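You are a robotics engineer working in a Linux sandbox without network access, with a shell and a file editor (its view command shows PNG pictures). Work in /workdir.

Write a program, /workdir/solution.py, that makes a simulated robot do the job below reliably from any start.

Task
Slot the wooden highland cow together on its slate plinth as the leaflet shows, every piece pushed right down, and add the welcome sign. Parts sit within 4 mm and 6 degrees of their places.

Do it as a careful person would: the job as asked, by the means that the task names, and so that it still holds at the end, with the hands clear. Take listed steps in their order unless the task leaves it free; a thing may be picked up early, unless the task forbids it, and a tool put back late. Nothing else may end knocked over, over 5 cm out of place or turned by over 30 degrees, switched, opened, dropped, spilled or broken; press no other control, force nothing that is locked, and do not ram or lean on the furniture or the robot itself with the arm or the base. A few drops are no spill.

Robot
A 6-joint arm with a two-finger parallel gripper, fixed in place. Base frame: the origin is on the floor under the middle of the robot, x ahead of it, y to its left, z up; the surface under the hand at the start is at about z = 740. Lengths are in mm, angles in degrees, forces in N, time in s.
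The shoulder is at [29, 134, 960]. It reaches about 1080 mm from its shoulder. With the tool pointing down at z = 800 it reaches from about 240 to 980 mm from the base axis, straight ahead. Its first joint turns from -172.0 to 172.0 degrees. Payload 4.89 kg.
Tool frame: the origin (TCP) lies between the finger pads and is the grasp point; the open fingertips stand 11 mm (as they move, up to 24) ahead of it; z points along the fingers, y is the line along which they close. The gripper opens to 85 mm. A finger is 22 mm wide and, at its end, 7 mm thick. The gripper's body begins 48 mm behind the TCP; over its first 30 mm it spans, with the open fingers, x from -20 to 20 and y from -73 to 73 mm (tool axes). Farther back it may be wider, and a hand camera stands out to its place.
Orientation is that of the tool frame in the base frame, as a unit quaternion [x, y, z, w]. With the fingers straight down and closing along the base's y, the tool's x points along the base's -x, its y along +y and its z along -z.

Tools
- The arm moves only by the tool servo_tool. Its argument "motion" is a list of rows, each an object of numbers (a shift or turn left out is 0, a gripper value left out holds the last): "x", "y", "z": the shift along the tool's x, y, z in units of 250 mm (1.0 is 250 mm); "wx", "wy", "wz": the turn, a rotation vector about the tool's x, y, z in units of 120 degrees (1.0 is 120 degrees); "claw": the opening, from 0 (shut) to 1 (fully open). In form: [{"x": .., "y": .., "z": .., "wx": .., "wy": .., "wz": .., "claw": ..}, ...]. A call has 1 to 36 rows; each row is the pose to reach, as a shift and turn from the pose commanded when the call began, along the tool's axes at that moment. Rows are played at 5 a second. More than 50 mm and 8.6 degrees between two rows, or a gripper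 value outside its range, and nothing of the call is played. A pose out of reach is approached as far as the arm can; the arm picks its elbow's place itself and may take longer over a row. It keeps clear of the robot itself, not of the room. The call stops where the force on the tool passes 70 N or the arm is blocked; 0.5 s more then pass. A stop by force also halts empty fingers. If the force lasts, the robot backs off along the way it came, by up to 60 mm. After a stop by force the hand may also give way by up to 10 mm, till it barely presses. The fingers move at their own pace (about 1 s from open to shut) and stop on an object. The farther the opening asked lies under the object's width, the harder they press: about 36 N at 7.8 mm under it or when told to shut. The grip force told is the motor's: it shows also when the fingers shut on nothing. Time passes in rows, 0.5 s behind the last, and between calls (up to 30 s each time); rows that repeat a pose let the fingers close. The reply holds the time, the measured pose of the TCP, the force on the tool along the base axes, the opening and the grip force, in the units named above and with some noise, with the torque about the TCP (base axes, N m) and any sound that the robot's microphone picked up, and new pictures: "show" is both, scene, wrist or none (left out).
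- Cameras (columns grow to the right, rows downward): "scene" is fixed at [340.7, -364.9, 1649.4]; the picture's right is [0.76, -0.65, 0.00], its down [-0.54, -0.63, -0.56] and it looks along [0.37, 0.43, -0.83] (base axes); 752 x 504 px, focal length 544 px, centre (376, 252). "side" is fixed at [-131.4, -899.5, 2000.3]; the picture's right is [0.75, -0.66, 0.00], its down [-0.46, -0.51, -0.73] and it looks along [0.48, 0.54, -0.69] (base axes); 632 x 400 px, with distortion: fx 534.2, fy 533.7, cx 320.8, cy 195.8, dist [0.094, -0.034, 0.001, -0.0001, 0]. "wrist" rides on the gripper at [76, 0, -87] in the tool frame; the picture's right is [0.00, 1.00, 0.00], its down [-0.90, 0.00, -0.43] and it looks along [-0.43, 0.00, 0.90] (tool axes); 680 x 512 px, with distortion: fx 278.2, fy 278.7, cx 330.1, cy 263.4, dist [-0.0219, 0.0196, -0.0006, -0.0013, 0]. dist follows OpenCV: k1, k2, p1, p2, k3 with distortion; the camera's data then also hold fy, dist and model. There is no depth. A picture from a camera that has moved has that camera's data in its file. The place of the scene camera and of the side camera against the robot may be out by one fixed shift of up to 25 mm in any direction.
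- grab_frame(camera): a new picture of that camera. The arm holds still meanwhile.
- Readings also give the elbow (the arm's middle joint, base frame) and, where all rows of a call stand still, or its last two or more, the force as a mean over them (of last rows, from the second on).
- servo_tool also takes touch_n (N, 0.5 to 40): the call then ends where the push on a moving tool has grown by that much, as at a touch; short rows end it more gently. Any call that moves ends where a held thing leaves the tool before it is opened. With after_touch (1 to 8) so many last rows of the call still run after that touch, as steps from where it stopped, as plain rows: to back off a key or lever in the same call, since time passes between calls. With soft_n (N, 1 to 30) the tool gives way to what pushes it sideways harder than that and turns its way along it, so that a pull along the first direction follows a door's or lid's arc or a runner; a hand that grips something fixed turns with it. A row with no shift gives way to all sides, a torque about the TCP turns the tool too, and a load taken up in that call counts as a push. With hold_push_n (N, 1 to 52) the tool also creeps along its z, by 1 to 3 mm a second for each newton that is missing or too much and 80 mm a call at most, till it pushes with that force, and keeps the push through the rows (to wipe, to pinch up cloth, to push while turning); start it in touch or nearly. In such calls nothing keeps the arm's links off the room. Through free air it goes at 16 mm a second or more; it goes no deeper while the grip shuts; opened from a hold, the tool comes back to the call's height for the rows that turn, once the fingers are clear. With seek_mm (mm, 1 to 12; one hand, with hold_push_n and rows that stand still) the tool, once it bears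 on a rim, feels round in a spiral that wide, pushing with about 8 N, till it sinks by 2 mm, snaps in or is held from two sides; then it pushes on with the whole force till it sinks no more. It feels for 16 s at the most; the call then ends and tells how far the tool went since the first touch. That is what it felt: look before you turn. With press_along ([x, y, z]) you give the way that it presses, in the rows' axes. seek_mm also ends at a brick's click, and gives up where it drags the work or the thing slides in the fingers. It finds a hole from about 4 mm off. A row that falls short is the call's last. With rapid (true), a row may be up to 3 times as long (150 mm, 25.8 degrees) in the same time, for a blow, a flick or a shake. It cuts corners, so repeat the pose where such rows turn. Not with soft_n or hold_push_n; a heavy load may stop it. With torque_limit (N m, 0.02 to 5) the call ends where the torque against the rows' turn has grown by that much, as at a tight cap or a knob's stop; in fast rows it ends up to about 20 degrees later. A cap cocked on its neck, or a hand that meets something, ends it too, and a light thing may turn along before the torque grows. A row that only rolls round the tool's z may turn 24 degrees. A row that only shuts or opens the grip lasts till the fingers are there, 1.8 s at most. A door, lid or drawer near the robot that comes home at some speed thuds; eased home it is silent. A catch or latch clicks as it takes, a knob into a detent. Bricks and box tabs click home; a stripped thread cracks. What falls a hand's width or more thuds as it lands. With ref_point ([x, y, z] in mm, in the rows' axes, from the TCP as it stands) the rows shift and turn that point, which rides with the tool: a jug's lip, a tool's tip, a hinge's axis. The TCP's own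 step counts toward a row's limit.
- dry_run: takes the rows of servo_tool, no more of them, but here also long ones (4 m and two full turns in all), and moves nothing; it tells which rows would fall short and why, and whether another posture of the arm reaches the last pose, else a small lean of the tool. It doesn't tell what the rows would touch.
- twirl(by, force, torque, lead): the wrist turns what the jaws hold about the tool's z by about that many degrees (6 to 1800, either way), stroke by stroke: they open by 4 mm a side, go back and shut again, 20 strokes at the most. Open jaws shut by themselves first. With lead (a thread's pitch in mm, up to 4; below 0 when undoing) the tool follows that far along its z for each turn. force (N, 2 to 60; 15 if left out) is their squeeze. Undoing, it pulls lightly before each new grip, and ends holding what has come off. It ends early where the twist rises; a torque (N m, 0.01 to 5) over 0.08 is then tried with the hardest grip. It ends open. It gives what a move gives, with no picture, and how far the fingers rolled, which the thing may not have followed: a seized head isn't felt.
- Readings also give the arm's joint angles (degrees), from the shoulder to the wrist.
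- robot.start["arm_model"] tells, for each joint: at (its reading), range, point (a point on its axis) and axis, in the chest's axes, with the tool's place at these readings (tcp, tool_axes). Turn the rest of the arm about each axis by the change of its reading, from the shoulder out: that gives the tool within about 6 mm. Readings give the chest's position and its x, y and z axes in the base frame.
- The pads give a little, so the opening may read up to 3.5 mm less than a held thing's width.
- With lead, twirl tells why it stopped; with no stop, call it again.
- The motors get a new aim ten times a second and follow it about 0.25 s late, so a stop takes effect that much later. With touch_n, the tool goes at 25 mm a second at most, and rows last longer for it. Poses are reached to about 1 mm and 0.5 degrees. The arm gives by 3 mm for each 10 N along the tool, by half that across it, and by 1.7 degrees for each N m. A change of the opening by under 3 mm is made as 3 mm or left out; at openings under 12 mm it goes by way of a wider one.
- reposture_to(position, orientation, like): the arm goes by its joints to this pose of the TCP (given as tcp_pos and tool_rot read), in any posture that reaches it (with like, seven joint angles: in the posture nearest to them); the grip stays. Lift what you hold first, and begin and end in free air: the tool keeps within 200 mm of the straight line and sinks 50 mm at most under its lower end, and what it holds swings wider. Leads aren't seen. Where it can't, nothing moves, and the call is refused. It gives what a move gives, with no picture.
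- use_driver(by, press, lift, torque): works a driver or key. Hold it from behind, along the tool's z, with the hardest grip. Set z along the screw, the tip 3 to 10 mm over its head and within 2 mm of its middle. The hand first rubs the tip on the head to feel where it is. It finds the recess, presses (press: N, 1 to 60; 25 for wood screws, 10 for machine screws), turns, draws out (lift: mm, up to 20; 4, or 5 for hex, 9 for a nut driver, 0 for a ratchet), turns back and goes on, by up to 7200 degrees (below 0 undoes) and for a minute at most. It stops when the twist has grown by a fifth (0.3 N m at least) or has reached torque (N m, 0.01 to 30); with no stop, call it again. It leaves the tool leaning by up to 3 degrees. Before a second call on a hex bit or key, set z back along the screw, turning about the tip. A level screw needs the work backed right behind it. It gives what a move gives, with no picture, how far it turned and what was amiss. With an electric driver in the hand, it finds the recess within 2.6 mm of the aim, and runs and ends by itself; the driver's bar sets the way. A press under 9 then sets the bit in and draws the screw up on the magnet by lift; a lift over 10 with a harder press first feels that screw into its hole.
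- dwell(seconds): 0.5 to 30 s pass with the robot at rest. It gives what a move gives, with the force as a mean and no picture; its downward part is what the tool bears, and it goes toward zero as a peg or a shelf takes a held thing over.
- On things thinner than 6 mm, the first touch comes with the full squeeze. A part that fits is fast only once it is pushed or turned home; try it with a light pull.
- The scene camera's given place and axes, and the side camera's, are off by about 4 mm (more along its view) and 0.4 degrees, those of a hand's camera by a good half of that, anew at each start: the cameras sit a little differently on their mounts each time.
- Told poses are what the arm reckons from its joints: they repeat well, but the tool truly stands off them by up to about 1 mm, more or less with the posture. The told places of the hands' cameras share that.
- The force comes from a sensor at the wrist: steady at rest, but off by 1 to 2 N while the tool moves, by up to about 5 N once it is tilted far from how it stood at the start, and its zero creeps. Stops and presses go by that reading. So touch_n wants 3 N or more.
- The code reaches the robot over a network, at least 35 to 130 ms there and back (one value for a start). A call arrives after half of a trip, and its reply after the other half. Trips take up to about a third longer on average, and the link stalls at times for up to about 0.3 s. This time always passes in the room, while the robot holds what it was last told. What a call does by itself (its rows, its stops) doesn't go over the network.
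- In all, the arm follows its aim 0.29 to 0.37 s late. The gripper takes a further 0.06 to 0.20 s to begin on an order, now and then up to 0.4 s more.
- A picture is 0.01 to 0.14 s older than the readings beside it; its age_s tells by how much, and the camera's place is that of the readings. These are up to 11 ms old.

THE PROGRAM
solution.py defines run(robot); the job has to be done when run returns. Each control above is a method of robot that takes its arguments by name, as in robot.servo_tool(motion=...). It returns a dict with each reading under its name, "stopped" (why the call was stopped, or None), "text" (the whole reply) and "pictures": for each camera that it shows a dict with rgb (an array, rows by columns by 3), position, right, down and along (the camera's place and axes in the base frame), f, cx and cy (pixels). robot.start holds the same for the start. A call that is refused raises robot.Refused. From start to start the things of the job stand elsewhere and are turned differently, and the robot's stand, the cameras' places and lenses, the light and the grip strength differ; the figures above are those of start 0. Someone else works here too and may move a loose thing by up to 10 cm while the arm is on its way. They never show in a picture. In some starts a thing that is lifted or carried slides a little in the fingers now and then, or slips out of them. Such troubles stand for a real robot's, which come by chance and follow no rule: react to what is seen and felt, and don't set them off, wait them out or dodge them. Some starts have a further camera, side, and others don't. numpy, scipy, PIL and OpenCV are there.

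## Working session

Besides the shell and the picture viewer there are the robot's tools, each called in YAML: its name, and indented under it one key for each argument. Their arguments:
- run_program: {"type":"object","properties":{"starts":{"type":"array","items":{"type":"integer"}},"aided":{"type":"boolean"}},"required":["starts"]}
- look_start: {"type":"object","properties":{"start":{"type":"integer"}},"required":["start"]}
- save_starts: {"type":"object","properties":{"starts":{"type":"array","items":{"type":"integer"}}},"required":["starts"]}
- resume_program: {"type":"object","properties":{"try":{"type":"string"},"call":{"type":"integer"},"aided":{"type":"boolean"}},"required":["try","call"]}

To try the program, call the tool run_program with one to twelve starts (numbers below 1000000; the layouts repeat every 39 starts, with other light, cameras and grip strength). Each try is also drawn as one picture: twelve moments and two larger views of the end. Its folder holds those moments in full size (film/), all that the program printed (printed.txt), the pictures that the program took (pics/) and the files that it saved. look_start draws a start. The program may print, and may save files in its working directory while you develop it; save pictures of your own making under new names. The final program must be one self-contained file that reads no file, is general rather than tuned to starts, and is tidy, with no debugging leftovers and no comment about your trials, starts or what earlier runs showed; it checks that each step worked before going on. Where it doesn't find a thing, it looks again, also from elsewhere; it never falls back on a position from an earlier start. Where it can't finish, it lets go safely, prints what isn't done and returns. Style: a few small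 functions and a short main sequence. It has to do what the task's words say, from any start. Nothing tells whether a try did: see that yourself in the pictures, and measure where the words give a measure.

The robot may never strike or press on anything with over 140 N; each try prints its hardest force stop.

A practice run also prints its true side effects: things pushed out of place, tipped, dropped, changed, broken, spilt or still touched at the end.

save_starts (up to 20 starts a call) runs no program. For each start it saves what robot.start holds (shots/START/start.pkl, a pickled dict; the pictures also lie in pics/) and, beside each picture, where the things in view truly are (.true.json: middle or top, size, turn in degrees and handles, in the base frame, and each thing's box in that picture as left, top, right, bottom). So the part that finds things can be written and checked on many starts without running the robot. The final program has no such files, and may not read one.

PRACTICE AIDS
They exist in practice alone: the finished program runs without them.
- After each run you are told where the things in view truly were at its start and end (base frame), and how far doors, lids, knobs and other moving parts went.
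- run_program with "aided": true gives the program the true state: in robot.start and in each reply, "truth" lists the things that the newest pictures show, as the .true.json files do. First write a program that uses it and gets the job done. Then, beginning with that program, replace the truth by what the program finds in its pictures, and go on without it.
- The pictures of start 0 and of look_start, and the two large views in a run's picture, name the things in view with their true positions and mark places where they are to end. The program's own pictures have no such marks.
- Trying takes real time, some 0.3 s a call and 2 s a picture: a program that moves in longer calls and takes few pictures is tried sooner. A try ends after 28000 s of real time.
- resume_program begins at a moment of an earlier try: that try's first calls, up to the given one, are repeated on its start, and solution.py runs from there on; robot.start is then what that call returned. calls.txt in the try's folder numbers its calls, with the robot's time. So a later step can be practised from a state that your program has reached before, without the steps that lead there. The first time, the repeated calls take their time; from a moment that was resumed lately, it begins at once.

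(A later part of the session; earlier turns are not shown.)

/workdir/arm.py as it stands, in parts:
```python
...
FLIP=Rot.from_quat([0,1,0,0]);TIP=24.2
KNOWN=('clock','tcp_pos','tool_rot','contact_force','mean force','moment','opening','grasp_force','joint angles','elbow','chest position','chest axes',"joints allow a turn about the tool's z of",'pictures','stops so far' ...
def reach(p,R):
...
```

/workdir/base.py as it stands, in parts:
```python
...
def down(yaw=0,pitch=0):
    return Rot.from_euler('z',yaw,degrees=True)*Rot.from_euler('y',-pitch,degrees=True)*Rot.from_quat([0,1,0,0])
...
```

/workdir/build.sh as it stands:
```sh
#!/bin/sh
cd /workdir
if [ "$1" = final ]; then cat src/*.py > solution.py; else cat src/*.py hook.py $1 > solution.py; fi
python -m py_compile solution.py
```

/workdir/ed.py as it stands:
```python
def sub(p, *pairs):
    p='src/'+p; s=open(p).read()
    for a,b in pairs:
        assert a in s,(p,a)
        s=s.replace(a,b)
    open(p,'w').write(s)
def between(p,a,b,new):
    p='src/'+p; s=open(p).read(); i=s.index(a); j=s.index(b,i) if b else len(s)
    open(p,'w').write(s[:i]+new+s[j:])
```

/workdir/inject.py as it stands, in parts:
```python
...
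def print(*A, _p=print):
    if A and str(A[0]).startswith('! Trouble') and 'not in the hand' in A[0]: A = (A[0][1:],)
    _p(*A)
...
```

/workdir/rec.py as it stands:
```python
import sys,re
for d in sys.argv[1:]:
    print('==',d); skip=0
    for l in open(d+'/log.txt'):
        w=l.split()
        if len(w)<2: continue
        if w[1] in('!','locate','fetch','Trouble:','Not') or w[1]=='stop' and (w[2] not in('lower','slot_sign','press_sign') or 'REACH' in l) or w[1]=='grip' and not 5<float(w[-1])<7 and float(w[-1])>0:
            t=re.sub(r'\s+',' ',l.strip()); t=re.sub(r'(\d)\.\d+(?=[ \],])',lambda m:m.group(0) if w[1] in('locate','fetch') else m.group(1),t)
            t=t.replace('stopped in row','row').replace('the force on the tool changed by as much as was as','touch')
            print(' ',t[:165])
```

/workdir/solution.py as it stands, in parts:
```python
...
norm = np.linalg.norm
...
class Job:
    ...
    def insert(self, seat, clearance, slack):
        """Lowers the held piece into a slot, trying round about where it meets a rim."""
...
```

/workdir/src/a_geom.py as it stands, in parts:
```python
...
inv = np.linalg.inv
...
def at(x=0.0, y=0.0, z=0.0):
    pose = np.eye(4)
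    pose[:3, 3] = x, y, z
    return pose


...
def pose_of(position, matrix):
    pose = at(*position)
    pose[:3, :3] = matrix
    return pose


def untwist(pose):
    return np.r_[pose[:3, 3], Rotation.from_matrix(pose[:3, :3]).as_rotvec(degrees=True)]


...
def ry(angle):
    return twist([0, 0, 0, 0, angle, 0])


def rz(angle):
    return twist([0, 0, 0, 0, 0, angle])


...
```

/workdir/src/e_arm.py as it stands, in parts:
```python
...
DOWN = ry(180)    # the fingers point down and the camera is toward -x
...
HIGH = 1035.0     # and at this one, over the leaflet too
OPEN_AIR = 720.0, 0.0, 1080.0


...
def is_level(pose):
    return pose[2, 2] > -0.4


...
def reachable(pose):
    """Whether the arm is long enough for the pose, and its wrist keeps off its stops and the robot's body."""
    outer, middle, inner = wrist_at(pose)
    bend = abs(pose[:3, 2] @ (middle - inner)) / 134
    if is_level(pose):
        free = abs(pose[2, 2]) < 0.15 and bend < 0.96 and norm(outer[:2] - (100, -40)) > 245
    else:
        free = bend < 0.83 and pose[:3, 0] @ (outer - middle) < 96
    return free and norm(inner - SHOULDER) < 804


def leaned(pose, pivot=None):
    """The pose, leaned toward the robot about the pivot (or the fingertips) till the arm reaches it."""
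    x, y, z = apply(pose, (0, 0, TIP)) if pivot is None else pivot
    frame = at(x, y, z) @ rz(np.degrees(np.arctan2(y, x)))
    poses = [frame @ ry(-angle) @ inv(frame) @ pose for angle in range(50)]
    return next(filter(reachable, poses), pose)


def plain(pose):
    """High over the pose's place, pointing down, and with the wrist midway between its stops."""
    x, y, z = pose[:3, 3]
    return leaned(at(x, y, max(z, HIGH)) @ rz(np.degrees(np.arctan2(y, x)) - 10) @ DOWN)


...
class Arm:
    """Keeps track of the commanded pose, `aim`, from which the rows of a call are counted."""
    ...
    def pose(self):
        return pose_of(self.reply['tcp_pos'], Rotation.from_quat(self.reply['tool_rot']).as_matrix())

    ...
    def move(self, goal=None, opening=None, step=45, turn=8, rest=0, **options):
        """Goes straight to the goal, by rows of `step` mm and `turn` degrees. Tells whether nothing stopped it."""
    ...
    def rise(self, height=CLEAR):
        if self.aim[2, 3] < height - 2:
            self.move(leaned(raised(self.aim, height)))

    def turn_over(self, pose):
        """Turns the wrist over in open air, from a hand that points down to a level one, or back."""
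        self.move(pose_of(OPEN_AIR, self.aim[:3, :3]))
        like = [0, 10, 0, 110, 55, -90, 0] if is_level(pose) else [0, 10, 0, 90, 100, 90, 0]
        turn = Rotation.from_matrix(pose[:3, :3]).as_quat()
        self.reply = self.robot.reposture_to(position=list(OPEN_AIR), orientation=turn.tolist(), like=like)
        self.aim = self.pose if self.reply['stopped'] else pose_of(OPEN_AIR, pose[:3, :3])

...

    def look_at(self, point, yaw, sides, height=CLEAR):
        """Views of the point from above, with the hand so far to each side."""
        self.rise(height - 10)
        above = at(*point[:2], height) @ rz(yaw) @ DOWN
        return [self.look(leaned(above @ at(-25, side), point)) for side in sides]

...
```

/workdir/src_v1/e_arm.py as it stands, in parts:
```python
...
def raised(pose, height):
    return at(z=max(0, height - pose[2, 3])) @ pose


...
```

resume_program:
  try: "027_start12"
  call: 123

```text
start 12: the program ran to its end; ended at 424 s after 31 calls; force stops 0; side effects: cow legs is still touched; picture: runs/031_start12/film.png
truly, at the start (base frame, mm): large rib middle [692.0, 297.0, 794.0], turned -19.0 degrees; pair of legs middle [681.0, 265.0, 790.0], turned -19.0 degrees; cow face middle [671.0, 233.0, 780.0], turned -19.0 degrees; small rib middle [660.0, 201.0, 783.0], turned -19.0 degrees; cow muzzle middle [649.0, 169.0, 767.0], turned -19.0 degrees; medium rib middle [638.0, 136.0, 789.0], turned -19.0 degrees; cow tail middle [741.0, -341.0, 778.0], turned -7.0 degrees; medium rib middle [737.0, -375.0, 789.0], turned -7.0 degrees; pair of horns middle [733.0, -409.0, 783.0], turned -7.0 degrees; pair of legs middle [729.0, -443.0, 790.0], turned -7.0 degrees; small rib middle [725.0, -476.0,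 783.0], turned -7.0 degrees; cow fringe middle [721.0, -510.0, 769.0], turned -7.0 degrees; large rib middle [716.0, -544.0, 794.0], turned -7.0 degrees; cow backbone middle [860.0, 258.0, 783.0], turned -76.0 degrees; welcome sign middle [873.0, -397.0, 765.0], turned -82.0 degrees
truly, at the end (base frame, mm): large rib middle [692.0, 297.0, 794.0], turned -19.0 degrees; pair of legs middle [790.0, -62.0, 791.0], turned 0.0 degrees; cow face middle [671.0, 233.0, 780.0], turned -19.0 degrees; small rib middle [660.0, 201.0, 783.0], turned -19.0 degrees; cow muzzle middle [649.0, 169.0, 767.0], turned -19.0 degrees; medium rib middle [638.0, 136.0, 789.0], turned -19.0 degrees; cow tail middle [741.0, -341.0, 778.0], turned -7.0 degrees; medium rib middle [737.0, -375.0, 789.0], turned -7.0 degrees; pair of horns middle [733.0, -409.0, 783.0], turned -7.0 degrees; pair of legs middle [693.0, 99.0, 1084.0], turned -123.0 degrees; small rib middle [725.0, -476.0, 783.0], turned -7.0 degrees; cow fringe middle [721.0, -510.0, 769.0], turned -7.0 degrees; large rib middle [716.0, -544.0, 794.0], turned -7.0 degrees; cow backbone middle [860.0, 258.0, 783.0], turned -76.0 degrees; welcome sign middle [873.0, -397.0, 765.0], turned -82.0 degrees; slotted holder middle [665.0, 217.0, 749.0], turned -109.0 degrees
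! True 351.00 [-12.0, 1.7, 0.0, 119.6, 31.3, -78.1, -89.5] [ 0.    0.11 -0.11]
! err 0
! True 357.30 [-26.8, 41.3, 0.0, 62.9, 14.8, 36.8, 0.2] [-0.08 -0.31 -0.26]
! True 368.00 [-11.7, 1.6, 0.0, 119.8, 31.5, -78.7, -0.6] [-0.41  0.16 -0.57]
! err 1
! False 371.10 [-32.3, 14.0, 0.0, 106.8, 52.7, -1.6, 21.7] [-43.78  -0.45  -0.72]
! False 381.20 [-32.1, 27.3, 0.0, 89.5, -5.0, 1.9, -32.0] [59.5   0.11  0.86]
! err -1
! True 384.10 [-26.8, 41.0, 0.0, 63.2, 15.9, 36.7, 1.1] [-0.13 -0.06 -0.25]
! False 393.50 [-32.2, 16.4, 0.0, 102.5, 45.9, 2.1, 17.0] [59.8   0.4  -0.78]
! err 2
! True 396.50 [-26.8, 42.6, 0.0, 62.2, 12.1, 36.7, -2.3] [-0.19 -0.23 -0.1 ]
! False 405.60 [-32.2, 28.5, 0.0, 88.6, -8.5, 2.5, -35.4] [59.88 -0.54  1.89]
! err -2
! False 407.60 [-32.2, 30.5, 0.0, 87.3, -17.2, 2.4, -44.9] [-40.5    3.63   0.2 ]
! False 412.10 [-32.3, 13.5, 0.0, 108.0, 69.3, 3.5, 37.4] [60.34  0.11 -2.5 ]
! err 4
! False 413.90 [-32.2, 13.1, 0.0, 109.5, 74.8, 3.1, 41.9] [-39.91  -5.91  -0.98]
! False 423.90 [-32.1, 34.6, 0.0, 85.5, -30.2, 4.4, -60.4] [59.82 -0.06  3.96]
```

```bash
cd /workdir && cat > x2.py <<'E'


def run(robot):
    arm = Arm(robot); arm.shut = True
    LEVEL = ry(-90) @ DOWN @ rz(180)
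    P = 670, 60, 1080
    def go(R, say=True, **k):
        ok = arm.move(at(*P) @ R, **k); r = arm.reply
        if say: print('!', ok, r['clock'], r['joint angles'], untwist(inv(at(*P) @ R) @ arm.pose)[3:])
    def rp(R, like=None):
        q = Rotation.from_matrix(R[:3, :3]).as_quat().tolist()
        try:
            r = robot.reposture_to(position=list(P), orientation=q, like=like)
            arm.reply = r; arm.aim = pose_of(P, R[:3, :3])
            print('! ok', r['clock'], r['joint angles'], r['opening'], r['stopped']); return True
        except robot.Refused as e:
            print('! refused', like, e)
    go(pose_of((0, 0, 0), arm.pose[:3, :3]))
    for err in 0, 2:
        print('! err', err)
        go(LEVEL @ ry(err), 0)
        if not rp(rz(100) @ LEVEL, [-27, 41, 0, 63, 15, 37, 0]): return
        go(DOWN); go(rz(100) @ LEVEL @ ry(err), 0)
        if not rp(LEVEL, [-12, 2, 0, 120, 31, -78, 0]): return
E
./build.sh x2.py
```

```text
(no output)
```

resume_program:
  try: "027_start12"
  call: 123

```text
start 12: the program ran to its end; ended at 382 s after 11 calls; force stops 0; side effects: cow legs is still touched; picture: runs/032_start12/film.png
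truly, at the start (base frame, mm): large rib middle [692.0, 297.0, 794.0], turned -19.0 degrees; pair of legs middle [681.0, 265.0, 790.0], turned -19.0 degrees; cow face middle [671.0, 233.0, 780.0], turned -19.0 degrees; small rib middle [660.0, 201.0, 783.0], turned -19.0 degrees; cow muzzle middle [649.0, 169.0, 767.0], turned -19.0 degrees; medium rib middle [638.0, 136.0, 789.0], turned -19.0 degrees; cow tail middle [741.0, -341.0, 778.0], turned -7.0 degrees; medium rib middle [737.0, -375.0, 789.0], turned -7.0 degrees; pair of horns middle [733.0, -409.0, 783.0], turned -7.0 degrees; pair of legs middle [729.0, -443.0, 790.0], turned -7.0 degrees; small rib middle [725.0, -476.0, 783.0], turned -7.0 degrees; cow fringe middle [721.0, -510.0, 769.0], turned -7.0 degrees; large rib middle [716.0, -544.0, 794.0], turned -7.0 degrees; cow backbone middle [860.0, 258.0, 783.0], turned -76.0 degrees; welcome sign middle [873.0, -397.0, 765.0], turned -82.0 degrees
truly, at the end (base frame, mm): large rib middle [692.0, 297.0, 794.0], turned -19.0 degrees; pair of legs middle [790.0, -62.0, 791.0], turned 0.0 degrees; cow face middle [671.0, 233.0, 780.0], turned -19.0 degrees; small rib middle [660.0, 201.0, 783.0], turned -19.0 degrees; cow muzzle middle [649.0, 169.0, 767.0], turned -19.0 degrees; medium rib middle [638.0, 136.0, 789.0], turned -19.0 degrees; cow tail middle [741.0, -341.0, 778.0], turned -7.0 degrees; medium rib middle [737.0, -375.0, 789.0], turned -7.0 degrees; pair of horns middle [733.0, -409.0, 783.0], turned -7.0 degrees; pair of legs middle [716.0, 59.0, 1081.0], turned 7.0 degrees; small rib middle [725.0, -476.0, 783.0], turned -7.0 degrees; cow fringe middle [721.0, -510.0, 769.0], turned -7.0 degrees; large rib middle [716.0, -544.0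, 794.0], turned -7.0 degrees; cow backbone middle [860.0, 258.0, 783.0], turned -76.0 degrees; welcome sign middle [873.0, -397.0, 765.0], turned -82.0 degrees; slotted holder middle [665.0, 217.0, 749.0], turned -109.0 degrees
! True 351.00 [-12.0, 1.7, 0.0, 119.6, 31.3, -78.1, -89.5] [ 0.    0.11 -0.11]
! err 0
! ok 357.10 [-26.7, 41.8, 0.0, 62.6, 14.2, 36.7, -0.2] 5.90 None
! True 360.80 [-7.0, 14.8, 0.0, 82.3, 97.1, 90.0, -6.8] [0.   0.   0.23]
! ok 367.50 [-11.9, 1.8, 0.0, 119.6, 31.4, -78.0, 0.1] 5.90 None
! err 2
! ok 371.50 [-26.7, 41.7, 0.0, 62.6, 14.5, 36.8, 0.3] 5.90 None
! True 375.10 [-6.9, 15.0, 0.0, 82.0, 96.9, 90.1, -6.9] [ 0.11  0.23 -0.  ]
! ok 381.90 [-11.8, 1.9, 0.0, 119.5, 31.0, -78.3, -0.1] 5.90 None
```

```bash
cd /workdir && cat ed.py && python - <<'E'
from ed import *
sub('e_arm.py',
("OPEN_AIR = 720.0, 0.0, 1080.0\n", """OPEN_AIR = at(670, 60, 1080)
# The level hand on either side of the turn at which the wrist goes over, with the arm's joint angles there.
BEFORE_TURN = OPEN_AIR @ rz(100) @ ry(90) @ rz(180), [-27, 41, 0, 63, 15, 37, 0]
AFTER_TURN = OPEN_AIR @ ry(90) @ rz(180), [-12, 2, 0, 120, 31, -78, 0]
"""),
("""    bend = abs(pose[:3, 2] @ (middle - inner)) / 134
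    if is_level(pose):
        free = abs(pose[2, 2]) < 0.15 and bend < 0.96 and norm(outer[:2] - (100, -40)) > 245
    else:
        free = bend < 0.83 and pose[:3, 0] @ (outer - middle) < 96
""", """    axis, across = pose[:3, 2], (middle - inner) / 134
    if is_level(pose):
        free = abs(axis[2]) < 0.15 and np.cross(axis, across)[2] > 0.4 and norm(outer[:2] - (100, -40)) > 245
    else:
        free = abs(axis @ across) < 0.83 and pose[:3, 0] @ (outer - middle) < 96
"""))
between('e_arm.py', "    def turn_over(self, pose):", "    def look_at(", '''    def turn_over(self, start, end, like):
        """Turns the wrist over, in open air."""
        self.move(pose_of(OPEN_AIR[:3, 3], self.aim[:3, :3]))
        self.move(start)
        turn = Rotation.from_matrix(end[:3, :3]).as_quat()
        self.reply = self.robot.reposture_to(position=end[:3, 3].tolist(), orientation=turn.tolist(), like=like)
        self.aim = self.pose if self.reply['stopped'] else end

    def unwind(self):
        """Goes up, and lets the fingers point down."""
        self.rise(HIGH)
        if self.reply['joint angles'][5] < 0:
            self.turn_over(AFTER_TURN[0], *BEFORE_TURN)
        self.move(plain(self.aim))

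    def swing(self, goal):
        """Goes high over a goal that may be turned in any way."""
        self.unwind()
        if is_level(goal):
            self.turn_over(BEFORE_TURN[0], *AFTER_TURN)
            self.move(pose_of(OPEN_AIR[:3, 3], goal[:3, :3]))
        else:
            self.move(plain(goal))
        self.move(leaned(raised(goal, HIGH)))

''')
E
sed -n '/def turn_over/,/def look_at/p' src/e_arm.py; python - <<'E'
import sys; sys.path.insert(0,'/workdir')
import subprocess; subprocess.run(['/workdir/build.sh','final'])
import solution as s, numpy as np
print(s.AFTER_TURN[0].round(2)); print(s.reachable(s.AFTER_TURN[0]), s.reachable(s.at(520,260,743)@s.ry(90)@s.rz(90)), s.reachable(s.BEFORE_TURN[0]))
print(s.plain(s.BEFORE_TURN[0]).round(2))
E
./build.sh inject.py
```

```text
def sub(p, *pairs):
    p='src/'+p; s=open(p).read()
    for a,b in pairs:
        assert a in s,(p,a)
        s=s.replace(a,b)
    open(p,'w').write(s)
def between(p,a,b,new):
    p='src/'+p; s=open(p).read(); i=s.index(a); j=s.index(b,i) if b else len(s)
    open(p,'w').write(s[:i]+new+s[j:])
    def turn_over(self, start, end, like):
        """Turns the wrist over, in open air."""
        self.move(pose_of(OPEN_AIR[:3, 3], self.aim[:3, :3]))
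        self.move(start)
        turn = Rotation.from_matrix(end[:3, :3]).as_quat()
        self.reply = self.robot.reposture_to(position=end[:3, 3].tolist(), orientation=turn.tolist(), like=like)
        self.aim = self.pose if self.reply['stopped'] else end

    def unwind(self):
        """Goes up, and lets the fingers point down."""
        self.rise(HIGH)
        if self.reply['joint angles'][5] < 0:
            self.turn_over(AFTER_TURN[0], *BEFORE_TURN)
        self.move(plain(self.aim))

    def swing(self, goal):
        """Goes high over a goal that may be turned in any way."""
        self.unwind()
        if is_level(goal):
            self.turn_over(BEFORE_TURN[0], *AFTER_TURN)
            self.move(pose_of(OPEN_AIR[:3, 3], goal[:3, :3]))
        else:
            self.move(plain(goal))
        self.move(leaned(raised(goal, HIGH)))

    def look_at(self, point, yaw, sides, height=CLEAR):
[[-0.00e+00 -0.00e+00  1.00e+00  6.70e+02]
 [ 0.00e+00 -1.00e+00  0.00e+00  6.00e+01]
 [ 1.00e+00  0.00e+00  0.00e+00  1.08e+03]
 [ 0.00e+00  0.00e+00  0.00e+00  1.00e+00]]
True True False
[[-1.00e+00  9.00e-02  0.00e+00  6.70e+02]
 [ 9.00e-02  1.00e+00 -0.00e+00  6.00e+01]
 [-0.00e+00  0.00e+00 -1.00e+00  1.08e+03]
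 [ 0.00e+00  0.00e+00  0.00e+00  1.00e+00]]
```

run_program:
  starts: [12,13,14,15]
  aided: true

```text
start 12: the program ran to its end; ended at 1744 s after 727 calls; force stops 0; side effects: none; picture: runs/033_start12/film.png
truly, at the start (base frame, mm): large rib middle [692.0, 297.0, 794.0], turned -19.0 degrees; pair of legs middle [681.0, 265.0, 790.0], turned -19.0 degrees; cow face middle [671.0, 233.0, 780.0], turned -19.0 degrees; small rib middle [660.0, 201.0, 783.0], turned -19.0 degrees; cow muzzle middle [649.0, 169.0, 767.0], turned -19.0 degrees; medium rib middle [638.0, 136.0, 789.0], turned -19.0 degrees; cow tail middle [741.0, -341.0, 778.0], turned -7.0 degrees; medium rib middle [737.0, -375.0, 789.0], turned -7.0 degrees; pair of horns middle [733.0, -409.0, 783.0], turned -7.0 degrees; pair of legs middle [729.0, -443.0, 790.0], turned -7.0 degrees; small rib middle [725.0, -476.0, 783.0], turned -7.0 degrees; cow fringe middle [721.0, -510.0, 769.0], turned -7.0 degrees; large rib middle [716.0, -544.0, 794.0], turned -7.0 degrees; cow backbone middle [860.0, 258.0, 783.0], turned -76.0 degrees; welcome sign middle [873.0, -397.0, 765.0], turned -82.0 degrees
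truly, at the end (base frame, mm): large rib middle [750.0, 137.0, 743.0], turned 73.0 degrees; pair of legs middle [790.0, -62.0, 790.0], turned 180.0 degrees; cow face middle [790.0, -6.0, 854.0], turned 0.0 degrees; small rib middle [790.0, -50.0, 835.0], turned 0.0 degrees; cow muzzle middle [790.0, 36.0, 831.0], turned 0.0 degrees; medium rib middle [790.0, -74.0, 836.0], turned 0.0 degrees; cow tail middle [790.0, -194.0, 838.0], turned 0.0 degrees; medium rib middle [790.0, -146.0, 836.0], turned -1.0 degrees; pair of horns middle [790.0, -27.0, 871.0], turned 0.0 degrees; pair of legs middle [790.0, -158.0, 790.0], turned 0.0 degrees; small rib middle [790.0, -170.0, 835.0], turned 0.0 degrees; cow fringe middle [790.0, 15.0, 869.0], turned 180.0 degrees; large rib middle [790.0, -122.0, 837.0], turned 0.0 degrees; cow backbone middle [790.0, -79.0, 837.0], turned -90.0 degrees; welcome sign middle [734.0, -100.0, 765.0], turned -90.0 degrees; slate plinth middle [790.0, -100.0, 750.0], turned -90.0 degrees
! DROP legs traverse 7/8
! DROP large rib traverse 2/10
! STUCK there is no way to take the large rib
! DROP sign traverse 6/8

start 13: the program ran to its end; ended at 1819 s after 587 calls; force stops 0; side effects: none; picture: runs/033_start13/film.png
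truly, at the start (base frame, mm): large rib middle [745.0, 390.0, 794.0], turned -18.0 degrees; pair of legs middle [735.0, 358.0, 790.0], turned -18.0 degrees; cow face middle [725.0, 326.0, 780.0], turned -18.0 degrees; small rib middle [714.0, 293.0, 783.0], turned -18.0 degrees; cow muzzle middle [704.0, 261.0, 767.0], turned -18.0 degrees; medium rib middle [694.0, 228.0, 789.0], turned -18.0 degrees; cow tail middle [721.0, -179.0, 778.0], turned -16.0 degrees; medium rib middle [712.0, -212.0, 789.0], turned -16.0 degrees; pair of horns middle [703.0, -245.0, 783.0], turned -16.0 degrees; pair of legs middle [694.0, -277.0, 790.0], turned -16.0 degrees; small rib middle [684.0, -310.0, 783.0], turned -16.0 degrees; cow fringe middle [675.0, -343.0, 769.0], turned -16.0 degrees; large rib middle [666.0, -375.0, 794.0], turned -16.0 degrees; cow backbone middle [857.0, 388.0, 783.0], turned -97.0 degrees; welcome sign middle [877.0, -264.0, 765.0], turned -63.0 degrees; slotted holder middle [694.0, -277.0, 749.0], turned -106.0 degrees
truly, at the end (base frame, mm): large rib middle [746.0, 391.0, 794.0], turned -18.0 degrees; pair of legs middle [790.0, 88.0, 790.0], turned 0.0 degrees; cow face middle [725.0, 326.0, 780.0], turned -18.0 degrees; small rib middle [715.0, 294.0, 783.0], turned -18.0 degrees; cow muzzle middle [704.0, 261.0, 767.0], turned -18.0 degrees; medium rib middle [689.0, 231.0, 789.0], turned -18.0 degrees; cow tail middle [723.0, -178.0, 778.0], turned -16.0 degrees; medium rib middle [713.0, -211.0, 789.0], turned -16.0 degrees; pair of horns middle [704.0, -243.0, 783.0], turned -16.0 degrees; pair of legs middle [793.0, -8.0, 794.0], turned 0.0 degrees; small rib middle [685.0, -309.0, 783.0], turned -16.0 degrees; cow fringe middle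 [675.0, -341.0, 769.0], turned -16.0 degrees; large rib middle [666.0, -374.0, 794.0], turned -16.0 degrees; cow backbone middle [562.0, 167.0, 743.0], turned 91.0 degrees; welcome sign middle [877.0, -264.0, 765.0], turned -63.0 degrees; slotted holder middle [720.0, 310.0, 749.0], turned -108.0 degrees
! DROP backbone traverse 7/8
! Trouble: the fingers did not get round the backbone
! Trouble: the fingers did not get round the backbone
! Trouble: the fingers did not get round the backbone
! Trouble: the fingers did not get round the backbone
! Trouble: the fingers did not get round the backbone
! Trouble: the fingers did not get round the backbone
! Trouble: the fingers did not get round the backbone
! Trouble: the fingers did not get round the backbone
! Trouble: the fingers did not get round the backbone
! Trouble: the fingers did not get round the backbone
! Trouble: the fingers did not get round the backbone
! Trouble: the fingers did not get round the backbone
! Trouble: the fingers did not get round the backbone
! Trouble: the fingers did not get round the backbone
! STUCK the backbone could not be put in

start 14: the program did not end by itself; ended at 248 s after 110 calls; force stops 0; side effects: none; picture: runs/033_start14/film.png
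truly, at the start (base frame, mm): large rib middle [774.0, 403.0, 794.0], turned -20.0 degrees; pair of legs middle [762.0, 371.0, 790.0], turned -20.0 degrees; cow face middle [751.0, 339.0, 780.0], turned -20.0 degrees; small rib middle [739.0, 307.0, 783.0], turned -20.0 degrees; cow muzzle middle [728.0, 275.0, 767.0], turned -20.0 degrees; medium rib middle [717.0, 243.0, 789.0], turned -20.0 degrees; cow tail middle [686.0, -149.0, 778.0], turned 25.0 degrees; medium rib middle [700.0, -180.0, 789.0], turned 25.0 degrees; pair of horns middle [714.0, -211.0, 783.0], turned 25.0 degrees; pair of legs middle [729.0, -241.0, 790.0], turned 25.0 degrees; small rib middle [743.0, -272.0, 783.0], turned 25.0 degrees; cow fringe middle [757.0, -303.0, 769.0], turned 25.0 degrees; large rib middle [771.0, -334.0, 794.0], turned 25.0 degrees; cow backbone middle [898.0, 391.0, 783.0], turned -96.0 degrees; welcome sign middle [918.0, -250.0, 765.0], turned -107.0 degrees; slotted holder middle [729.0, -241.0, 749.0], turned -65.0 degrees
truly, at the end (base frame, mm): large rib middle [775.0, 405.0, 794.0], turned -20.0 degrees; pair of legs middle [790.0, 88.0, 790.0], turned 0.0 degrees; cow face middle [751.0, 341.0, 780.0], turned -20.0 degrees; small rib middle [740.0, 309.0, 783.0], turned -20.0 degrees; cow muzzle middle [728.0, 277.0, 767.0], turned -20.0 degrees; medium rib middle [717.0, 245.0, 789.0], turned -20.0 degrees; cow tail middle [686.0, -147.0, 778.0], turned 24.0 degrees; medium rib middle [700.0, -178.0, 789.0], turned 24.0 degrees; pair of horns middle [714.0, -209.0, 783.0], turned 24.0 degrees; pair of legs middle [790.0, -9.0, 791.0], turned 0.0 degrees; small rib middle [742.0, -271.0, 783.0], turned 24.0 degrees; cow fringe middle [756.0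, -302.0, 769.0], turned 24.0 degrees; large rib middle [770.0, -333.0, 794.0], turned 24.0 degrees; cow backbone middle [932.0, 365.0, 757.0], turned -105.0 degrees; welcome sign middle [918.0, -250.0, 765.0], turned -107.0 degrees; slotted holder middle [746.0, 325.0, 749.0], turned -110.0 degrees
! DROP backbone rise

start 15: the program ran to its end; ended at 1432 s after 591 calls; force stops 0; side effects: cow tail on the floor; cow horns on the floor; picture: runs/033_start15/film.png
truly, at the start (base frame, mm): large rib middle [751.0, 265.0, 794.0], turned -21.0 degrees; pair of legs middle [739.0, 234.0, 790.0], turned -21.0 degrees; cow face middle [727.0, 202.0, 780.0], turned -21.0 degrees; small rib middle [715.0, 170.0, 783.0], turned -21.0 degrees; cow muzzle middle [703.0, 138.0, 767.0], turned -21.0 degrees; medium rib middle [691.0, 106.0, 789.0], turned -21.0 degrees; cow tail middle [646.0, -295.0, 778.0], turned -1.0 degrees; medium rib middle [645.0, -329.0, 789.0], turned -1.0 degrees; pair of horns middle [645.0, -363.0, 783.0], turned -1.0 degrees; pair of legs middle [644.0, -397.0, 790.0], turned -1.0 degrees; small rib middle [643.0, -431.0, 783.0], turned -1.0 degrees; cow fringe middle [643.0, -465.0, 769.0], turned -1.0 degrees; large rib middle [642.0, -499.0, 794.0], turned -1.0 degrees; cow backbone middle [893.0, 228.0, 783.0], turned -88.0 degrees; welcome sign middle [859.0, -332.0, 765.0], turned -123.0 degrees; slotted holder middle [644.0, -397.0, 749.0], turned -91.0 degrees
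truly, at the end (base frame, mm): large rib middle [933.0, 170.0, 757.0], turned 86.0 degrees; pair of legs middle [790.0, -62.0, 790.0], turned 0.0 degrees; cow face middle [790.0, -6.0, 854.0], turned 0.0 degrees; small rib middle [790.0, -50.0, 835.0], turned -1.0 degrees; cow muzzle middle [790.0, 36.0, 831.0], turned 0.0 degrees; medium rib middle [790.0, -74.0, 836.0], turned 0.0 degrees; cow tail middle [465.0, -182.0, 3.0], turned -138.0 degrees; medium rib middle [790.0, -146.0, 836.0], turned -1.0 degrees; pair of horns middle [402.0, -447.0, 3.0], turned 37.0 degrees; pair of legs middle [790.0, -158.0, 790.0], turned 0.0 degrees; small rib middle [790.0, -170.0, 835.0], turned 0.0 degrees; cow fringe middle [790.0, 15.0, 869.0], turned 0.0 degrees; large rib middle [790.0, -122.0, 837.0], turned 0.0 degrees; cow backbone middle [790.0, -80.0, 837.0], turned -90.0 degrees; welcome sign middle [734.0, -100.0, 765.0], turned 90.0 degrees; slotted holder middle [720.0, 183.0, 749.0], turned -111.0 degrees
! DROP large rib traverse 1/9
! STUCK there is no way to take the large rib
! DROP horns rise
! STUCK the horns was not found
! Trouble: the sign's holder does not stay in its place
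! DROP sign traverse 2/7
! DROP tail rise
! STUCK there is no way to take the tail
```

```bash
cd /workdir
python rec.py runs/033_start12 runs/033_start14 runs/033_start15; python rec.py runs/033_start13 | head -24; tail -8 runs/033_start14/printed.txt
```

```text
== runs/033_start12
  #40 ! DROP legs traverse 7/8
  #40 Trouble: the legs is not in the hand
  #61 locate legs [777 -85 762] 0.61 None | [787 -58 793] 0.13 plinth | [787 -58 793] 0.13 plinth | [676 271 793] 0.09 rack | up 1.00
  #61 fetch 150 axis [-0. 0.03 -1. ] at [ 0. 0.99 47.74] 78.00 to None [561.11 260.46 757.34] [-0. 0. -1.]
  #67 grip legs 66.70
  #98 locate legs [560 260 744] 0.70 None | [790 -63 793] 0.12 plinth | [790 -63 793] 0.12 plinth | [676 271 793] 0.10 rack | up -1.00
  #98 fetch 150 axis [1. 0. 0.01] at [-0. 0. 64.58] 16 to rack [679.7 265.16 834.7 ] [ 0. -0. -1.]
  #184 ! DROP large rib traverse 2/10
  #184 Trouble: the large rib is not in the hand
  #205 locate large rib [802 157 786] 0.31 None | [801 157 788] 0.30 None | [690 301 792] 0.10 rack | up 0.00
  #205 fetch 150 axis [-0.32 0.33 -0.89] at [22.28 0. 52.3 ] 16 to None [523.88 272.72 743. ] [ 0.97 -0.26 -0. ]
  #214 stop unwind [826, 132, 1035] 0 [-0, 0, -0] row 18: the held thing left the tool; the commanded pose is
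  #218 Trouble: the large rib is not in the hand
  #240 locate large rib [746 138 744] 0.58 None | [698 292 796] 0.12 None | [686 302 792] 0.10 rack | up -1.00
  #240 fetch 0
  #240 ! STUCK there is no way to take the large rib
  #372 stop pick [731, -407, 831] 0 [0, -0, -1] row 5: the held thing left the tool; the commanded pose is
  #372 Trouble: the horns is not in the hand
  #393 locate horns [ 731 -407 782] 0.56 rack | [ 748 -407 789] 0.34 None | [786 -30 869] 0.11 plinth | up -0.01
  #464 stop rise [719, -509, 973] 0 [0, 0, -0] row 4: the held thing left the tool; the commanded pose is
  #464 Trouble: the fringe is not in the hand
  #485 locate fringe [ 626 -568 743] 0.62 None | [781 -11 866] 0.19 None | [ 719 -507 768] 0.09 rack | up -1.00
  #485 fetch 150 axis [-0.01 0.01 -1. ] at [ 0. -0.32 22.9 ] 66.00 to None [561.04 180.5 760.16] [-0. -0. -1.]
  #491 grip fringe 54.10
  #522 locate fringe [559 180 743] 0.49 None | [784 -11 862] 0.18 None | [ 719 -507 768] 0.12 rack | up -1.00
  #522 fetch 150 axis [ 1. -0. 0.01] at [-0.05 0. 30.58] 16 to rack [636.42 136.21 800.7 ] [ 0. -0. -1.]
  #580 ! DROP sign traverse 6/8
  #580 Trouble: the sign is not in the hand
  #601 locate sign [ 708 -296 755] 0.74 None | [ 708 -296 755] 0.69 None | [ 867 -399 764] 0.14 sign's holder | [ 731 -101 764] 0.14 plinth | up 0.97
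  #601 fetch 150 axis [-0.05 -0.23 -0.97] at [-30. -0.59 19. ] 50.00 to None [561.01 210.46 762.86] [-0. 0. -1.]
  #607 grip sign 38.00
  #638 locate sign [559 180 742] 0.73 None | [559 180 742] 0.70 None | [ 867 -389 764] 0.15 sign's holder | [ 731 -100 764] 0.14 plinth | up -1.00
  #638 fetch 150 axis [ 1. 0.01 -0.02] at [ 0. -0. 21.58] 16 to rack [636.2 135.56 791.7 ] [ 0. -0. -1.]
  #645 stop fetch [530, 180, 742] 16 [0, -2, -1] row 9: touchke
== runs/033_start14
  #22 stop settle [712, 225, 1028] 85 [-0, 0, -0] OUT OF REACH
  #23 stop settle [714, 223, 1027] 85 [-0, 0, 0] OUT OF REACH
  #89 ! DROP backbone rise
  #89 Trouble: the backbone is not in the hand
== runs/033_start15
  #92 ! DROP large rib traverse 1/9
  #92 Trouble: the large rib is not in the hand
  #113 locate large rib [933 168 757] 0.40 None | [753 261 792] 0.18 None | [742 263 792] 0.15 rack | up 0.97
  #113 fetch 0
  #113 ! STUCK there is no way to take the large rib
  #248 ! DROP horns rise
  #248 Trouble: the horns is not in the hand
  #269 locate horns [ 665 -361 789] 0.20 None | [ 642 -367 783] 0.15 None | [ 638 -368 782] 0.15 rack | [786 -32 869] 0.09 plinth | up -0.22
  #293 locate horns [ 653 -360 791] 0.16 None | [ 642 -368 782] 0.13 rack | [ 642 -368 782] 0.13 rack | [787 -25 869] 0.09 plinth | up -0.22
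  #293 ! STUCK the horns was not found
  #392 ! Trouble: the sign's holder does not stay in its place
  #413 locate sign [ 857 -333 764] 0.41 sign's holder | [689 98 750] 0.24 None | [731 -99 764] 0.17 plinth | up -0.02
  #422 ! DROP sign traverse 2/7
  #422 Trouble: the sign is not in the hand
  #443 locate sign [ 745 -265 755] 0.65 None | [ 745 -265 754] 0.63 None | [ 858 -330 764] 0.21 sign's holder | [ 731 -100 764] 0.17 plinth | up -0.98
  #443 fetch 150 axis [ 0.02 0.2 -0.98] at [ 0. 0.59 19. ] 50.00 to None [560.27 177.62 762.86] [ 0. -0. -1.]
  #449 grip sign 37.90
  #480 locate sign [558 177 744] 0.71 None | [558 177 744] 0.68 None | [ 858 -330 764] 0.21 sign's holder | [731 -99 764] 0.16 plinth | up -1.00
  #480 fetch 150 axis [ 1. -0. -0.04] at [-0. 0. 21.58] 16 to rack [688.52 102.53 791.7 ] [-0. 0. -1.]
  #546 ! DROP tail rise
  #546 Trouble: the tail is not in the hand
  #567 locate tail [ 646 -299 771] 0.32 None | [ 659 -299 775] 0.32 None | [ 648 -298 777] 0.21 rack | up -0.03
  #567 fetch 0
  #567 ! STUCK there is no way to take the tail
== runs/033_start13
  #22 stop settle [713, 225, 1028] 85 [-0, 0, 0] OUT OF REACH
  #23 stop settle [714, 221, 1027] 85 [0, 0, 0] OUT OF REACH
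  #89 ! DROP backbone traverse 7/8
  #89 Trouble: the backbone is not in the hand
  #110 locate backbone [700 92 759] 0.48 None | [691 69 761] 0.26 None | [862 375 779] 0.12 backbone's holder | [787 66 833] 0.11 plinth | up 0.98
  #110 fetch 150 axis [ 0.21 0.01 -0.98] at [22.2 0.94 32.5 ] 77.00 to None [566.85 173.82 757.6 ] [-0. 0. -1.]
  #116 grip backbone 65.10
  #147 locate backbone [568 177 744] 0.49 None | [566 270 744] 0.24 None | [861 375 779] 0.11 backbone's holder | up 1.00
  #147 fetch 150 axis [1. 0.02 0.01] at [ 2.2 -0. 40.58] 16 to rack [ 693.6 -274.29 810.7 ] [ 0. -0. -1.]
  #154 stop fetch [530, 197, 744] 15 [0, 0, 1] row 8: touchke
  #155 ! Trouble: the fingers did not get round the backbone
  #178 locate backbone [568 177 744] 0.50 None | [867 402 767] 0.13 None | [864 381 779] 0.13 backbone's holder | [787 65 833] 0.11 plinth | up 1.00
  #178 fetch 150 axis [ 1. 0.01 -0.01] at [22.2 -0. 40.58] 16 to rack [ 674.42 -268.62 810.7 ] [ 0. -0. -1.]
  #185 stop fetch [530, 177, 744] 15 [0, 0, 1] row 9: touchke
  #186 ! Trouble: the fingers did not get round the backbone
  #209 locate backbone [568 177 743] 0.46 None | [567 246 746] 0.24 None | [860 383 779] 0.11 backbone's holder | [787 64 833] 0.11 plinth | up 1.00
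  #209 fetch 150 axis [ 1. 0.01 -0.07] at [22.2 -0. 40.58] 16 to rack [ 674.55 -268.53 810.7 ] [ 0. -0. -1.]
  #216 stop fetch [531, 176, 746] 15 [-0, 0, 1] row 9: touchke
  #217 ! Trouble: the fingers did not get round the backbone
  #240 locate backbone [567 177 744] 0.50 None | [569 130 743] 0.23 None | [862 379 779] 0.11 backbone's holder | up 1.00
  #240 fetch 150 axis [ 1. 0.01 -0.01] at [22.2 -0. 40.58] 16 to rack [ 674.72 -268.62 810.7 ] [ 0. -0. -1.]
  #247 stop fetch [530, 177, 744] 15 [-0, 0, 1] row 9: touchke
  #248 ! Trouble: the fingers did not get round the backbone
! DROP backbone rise
```

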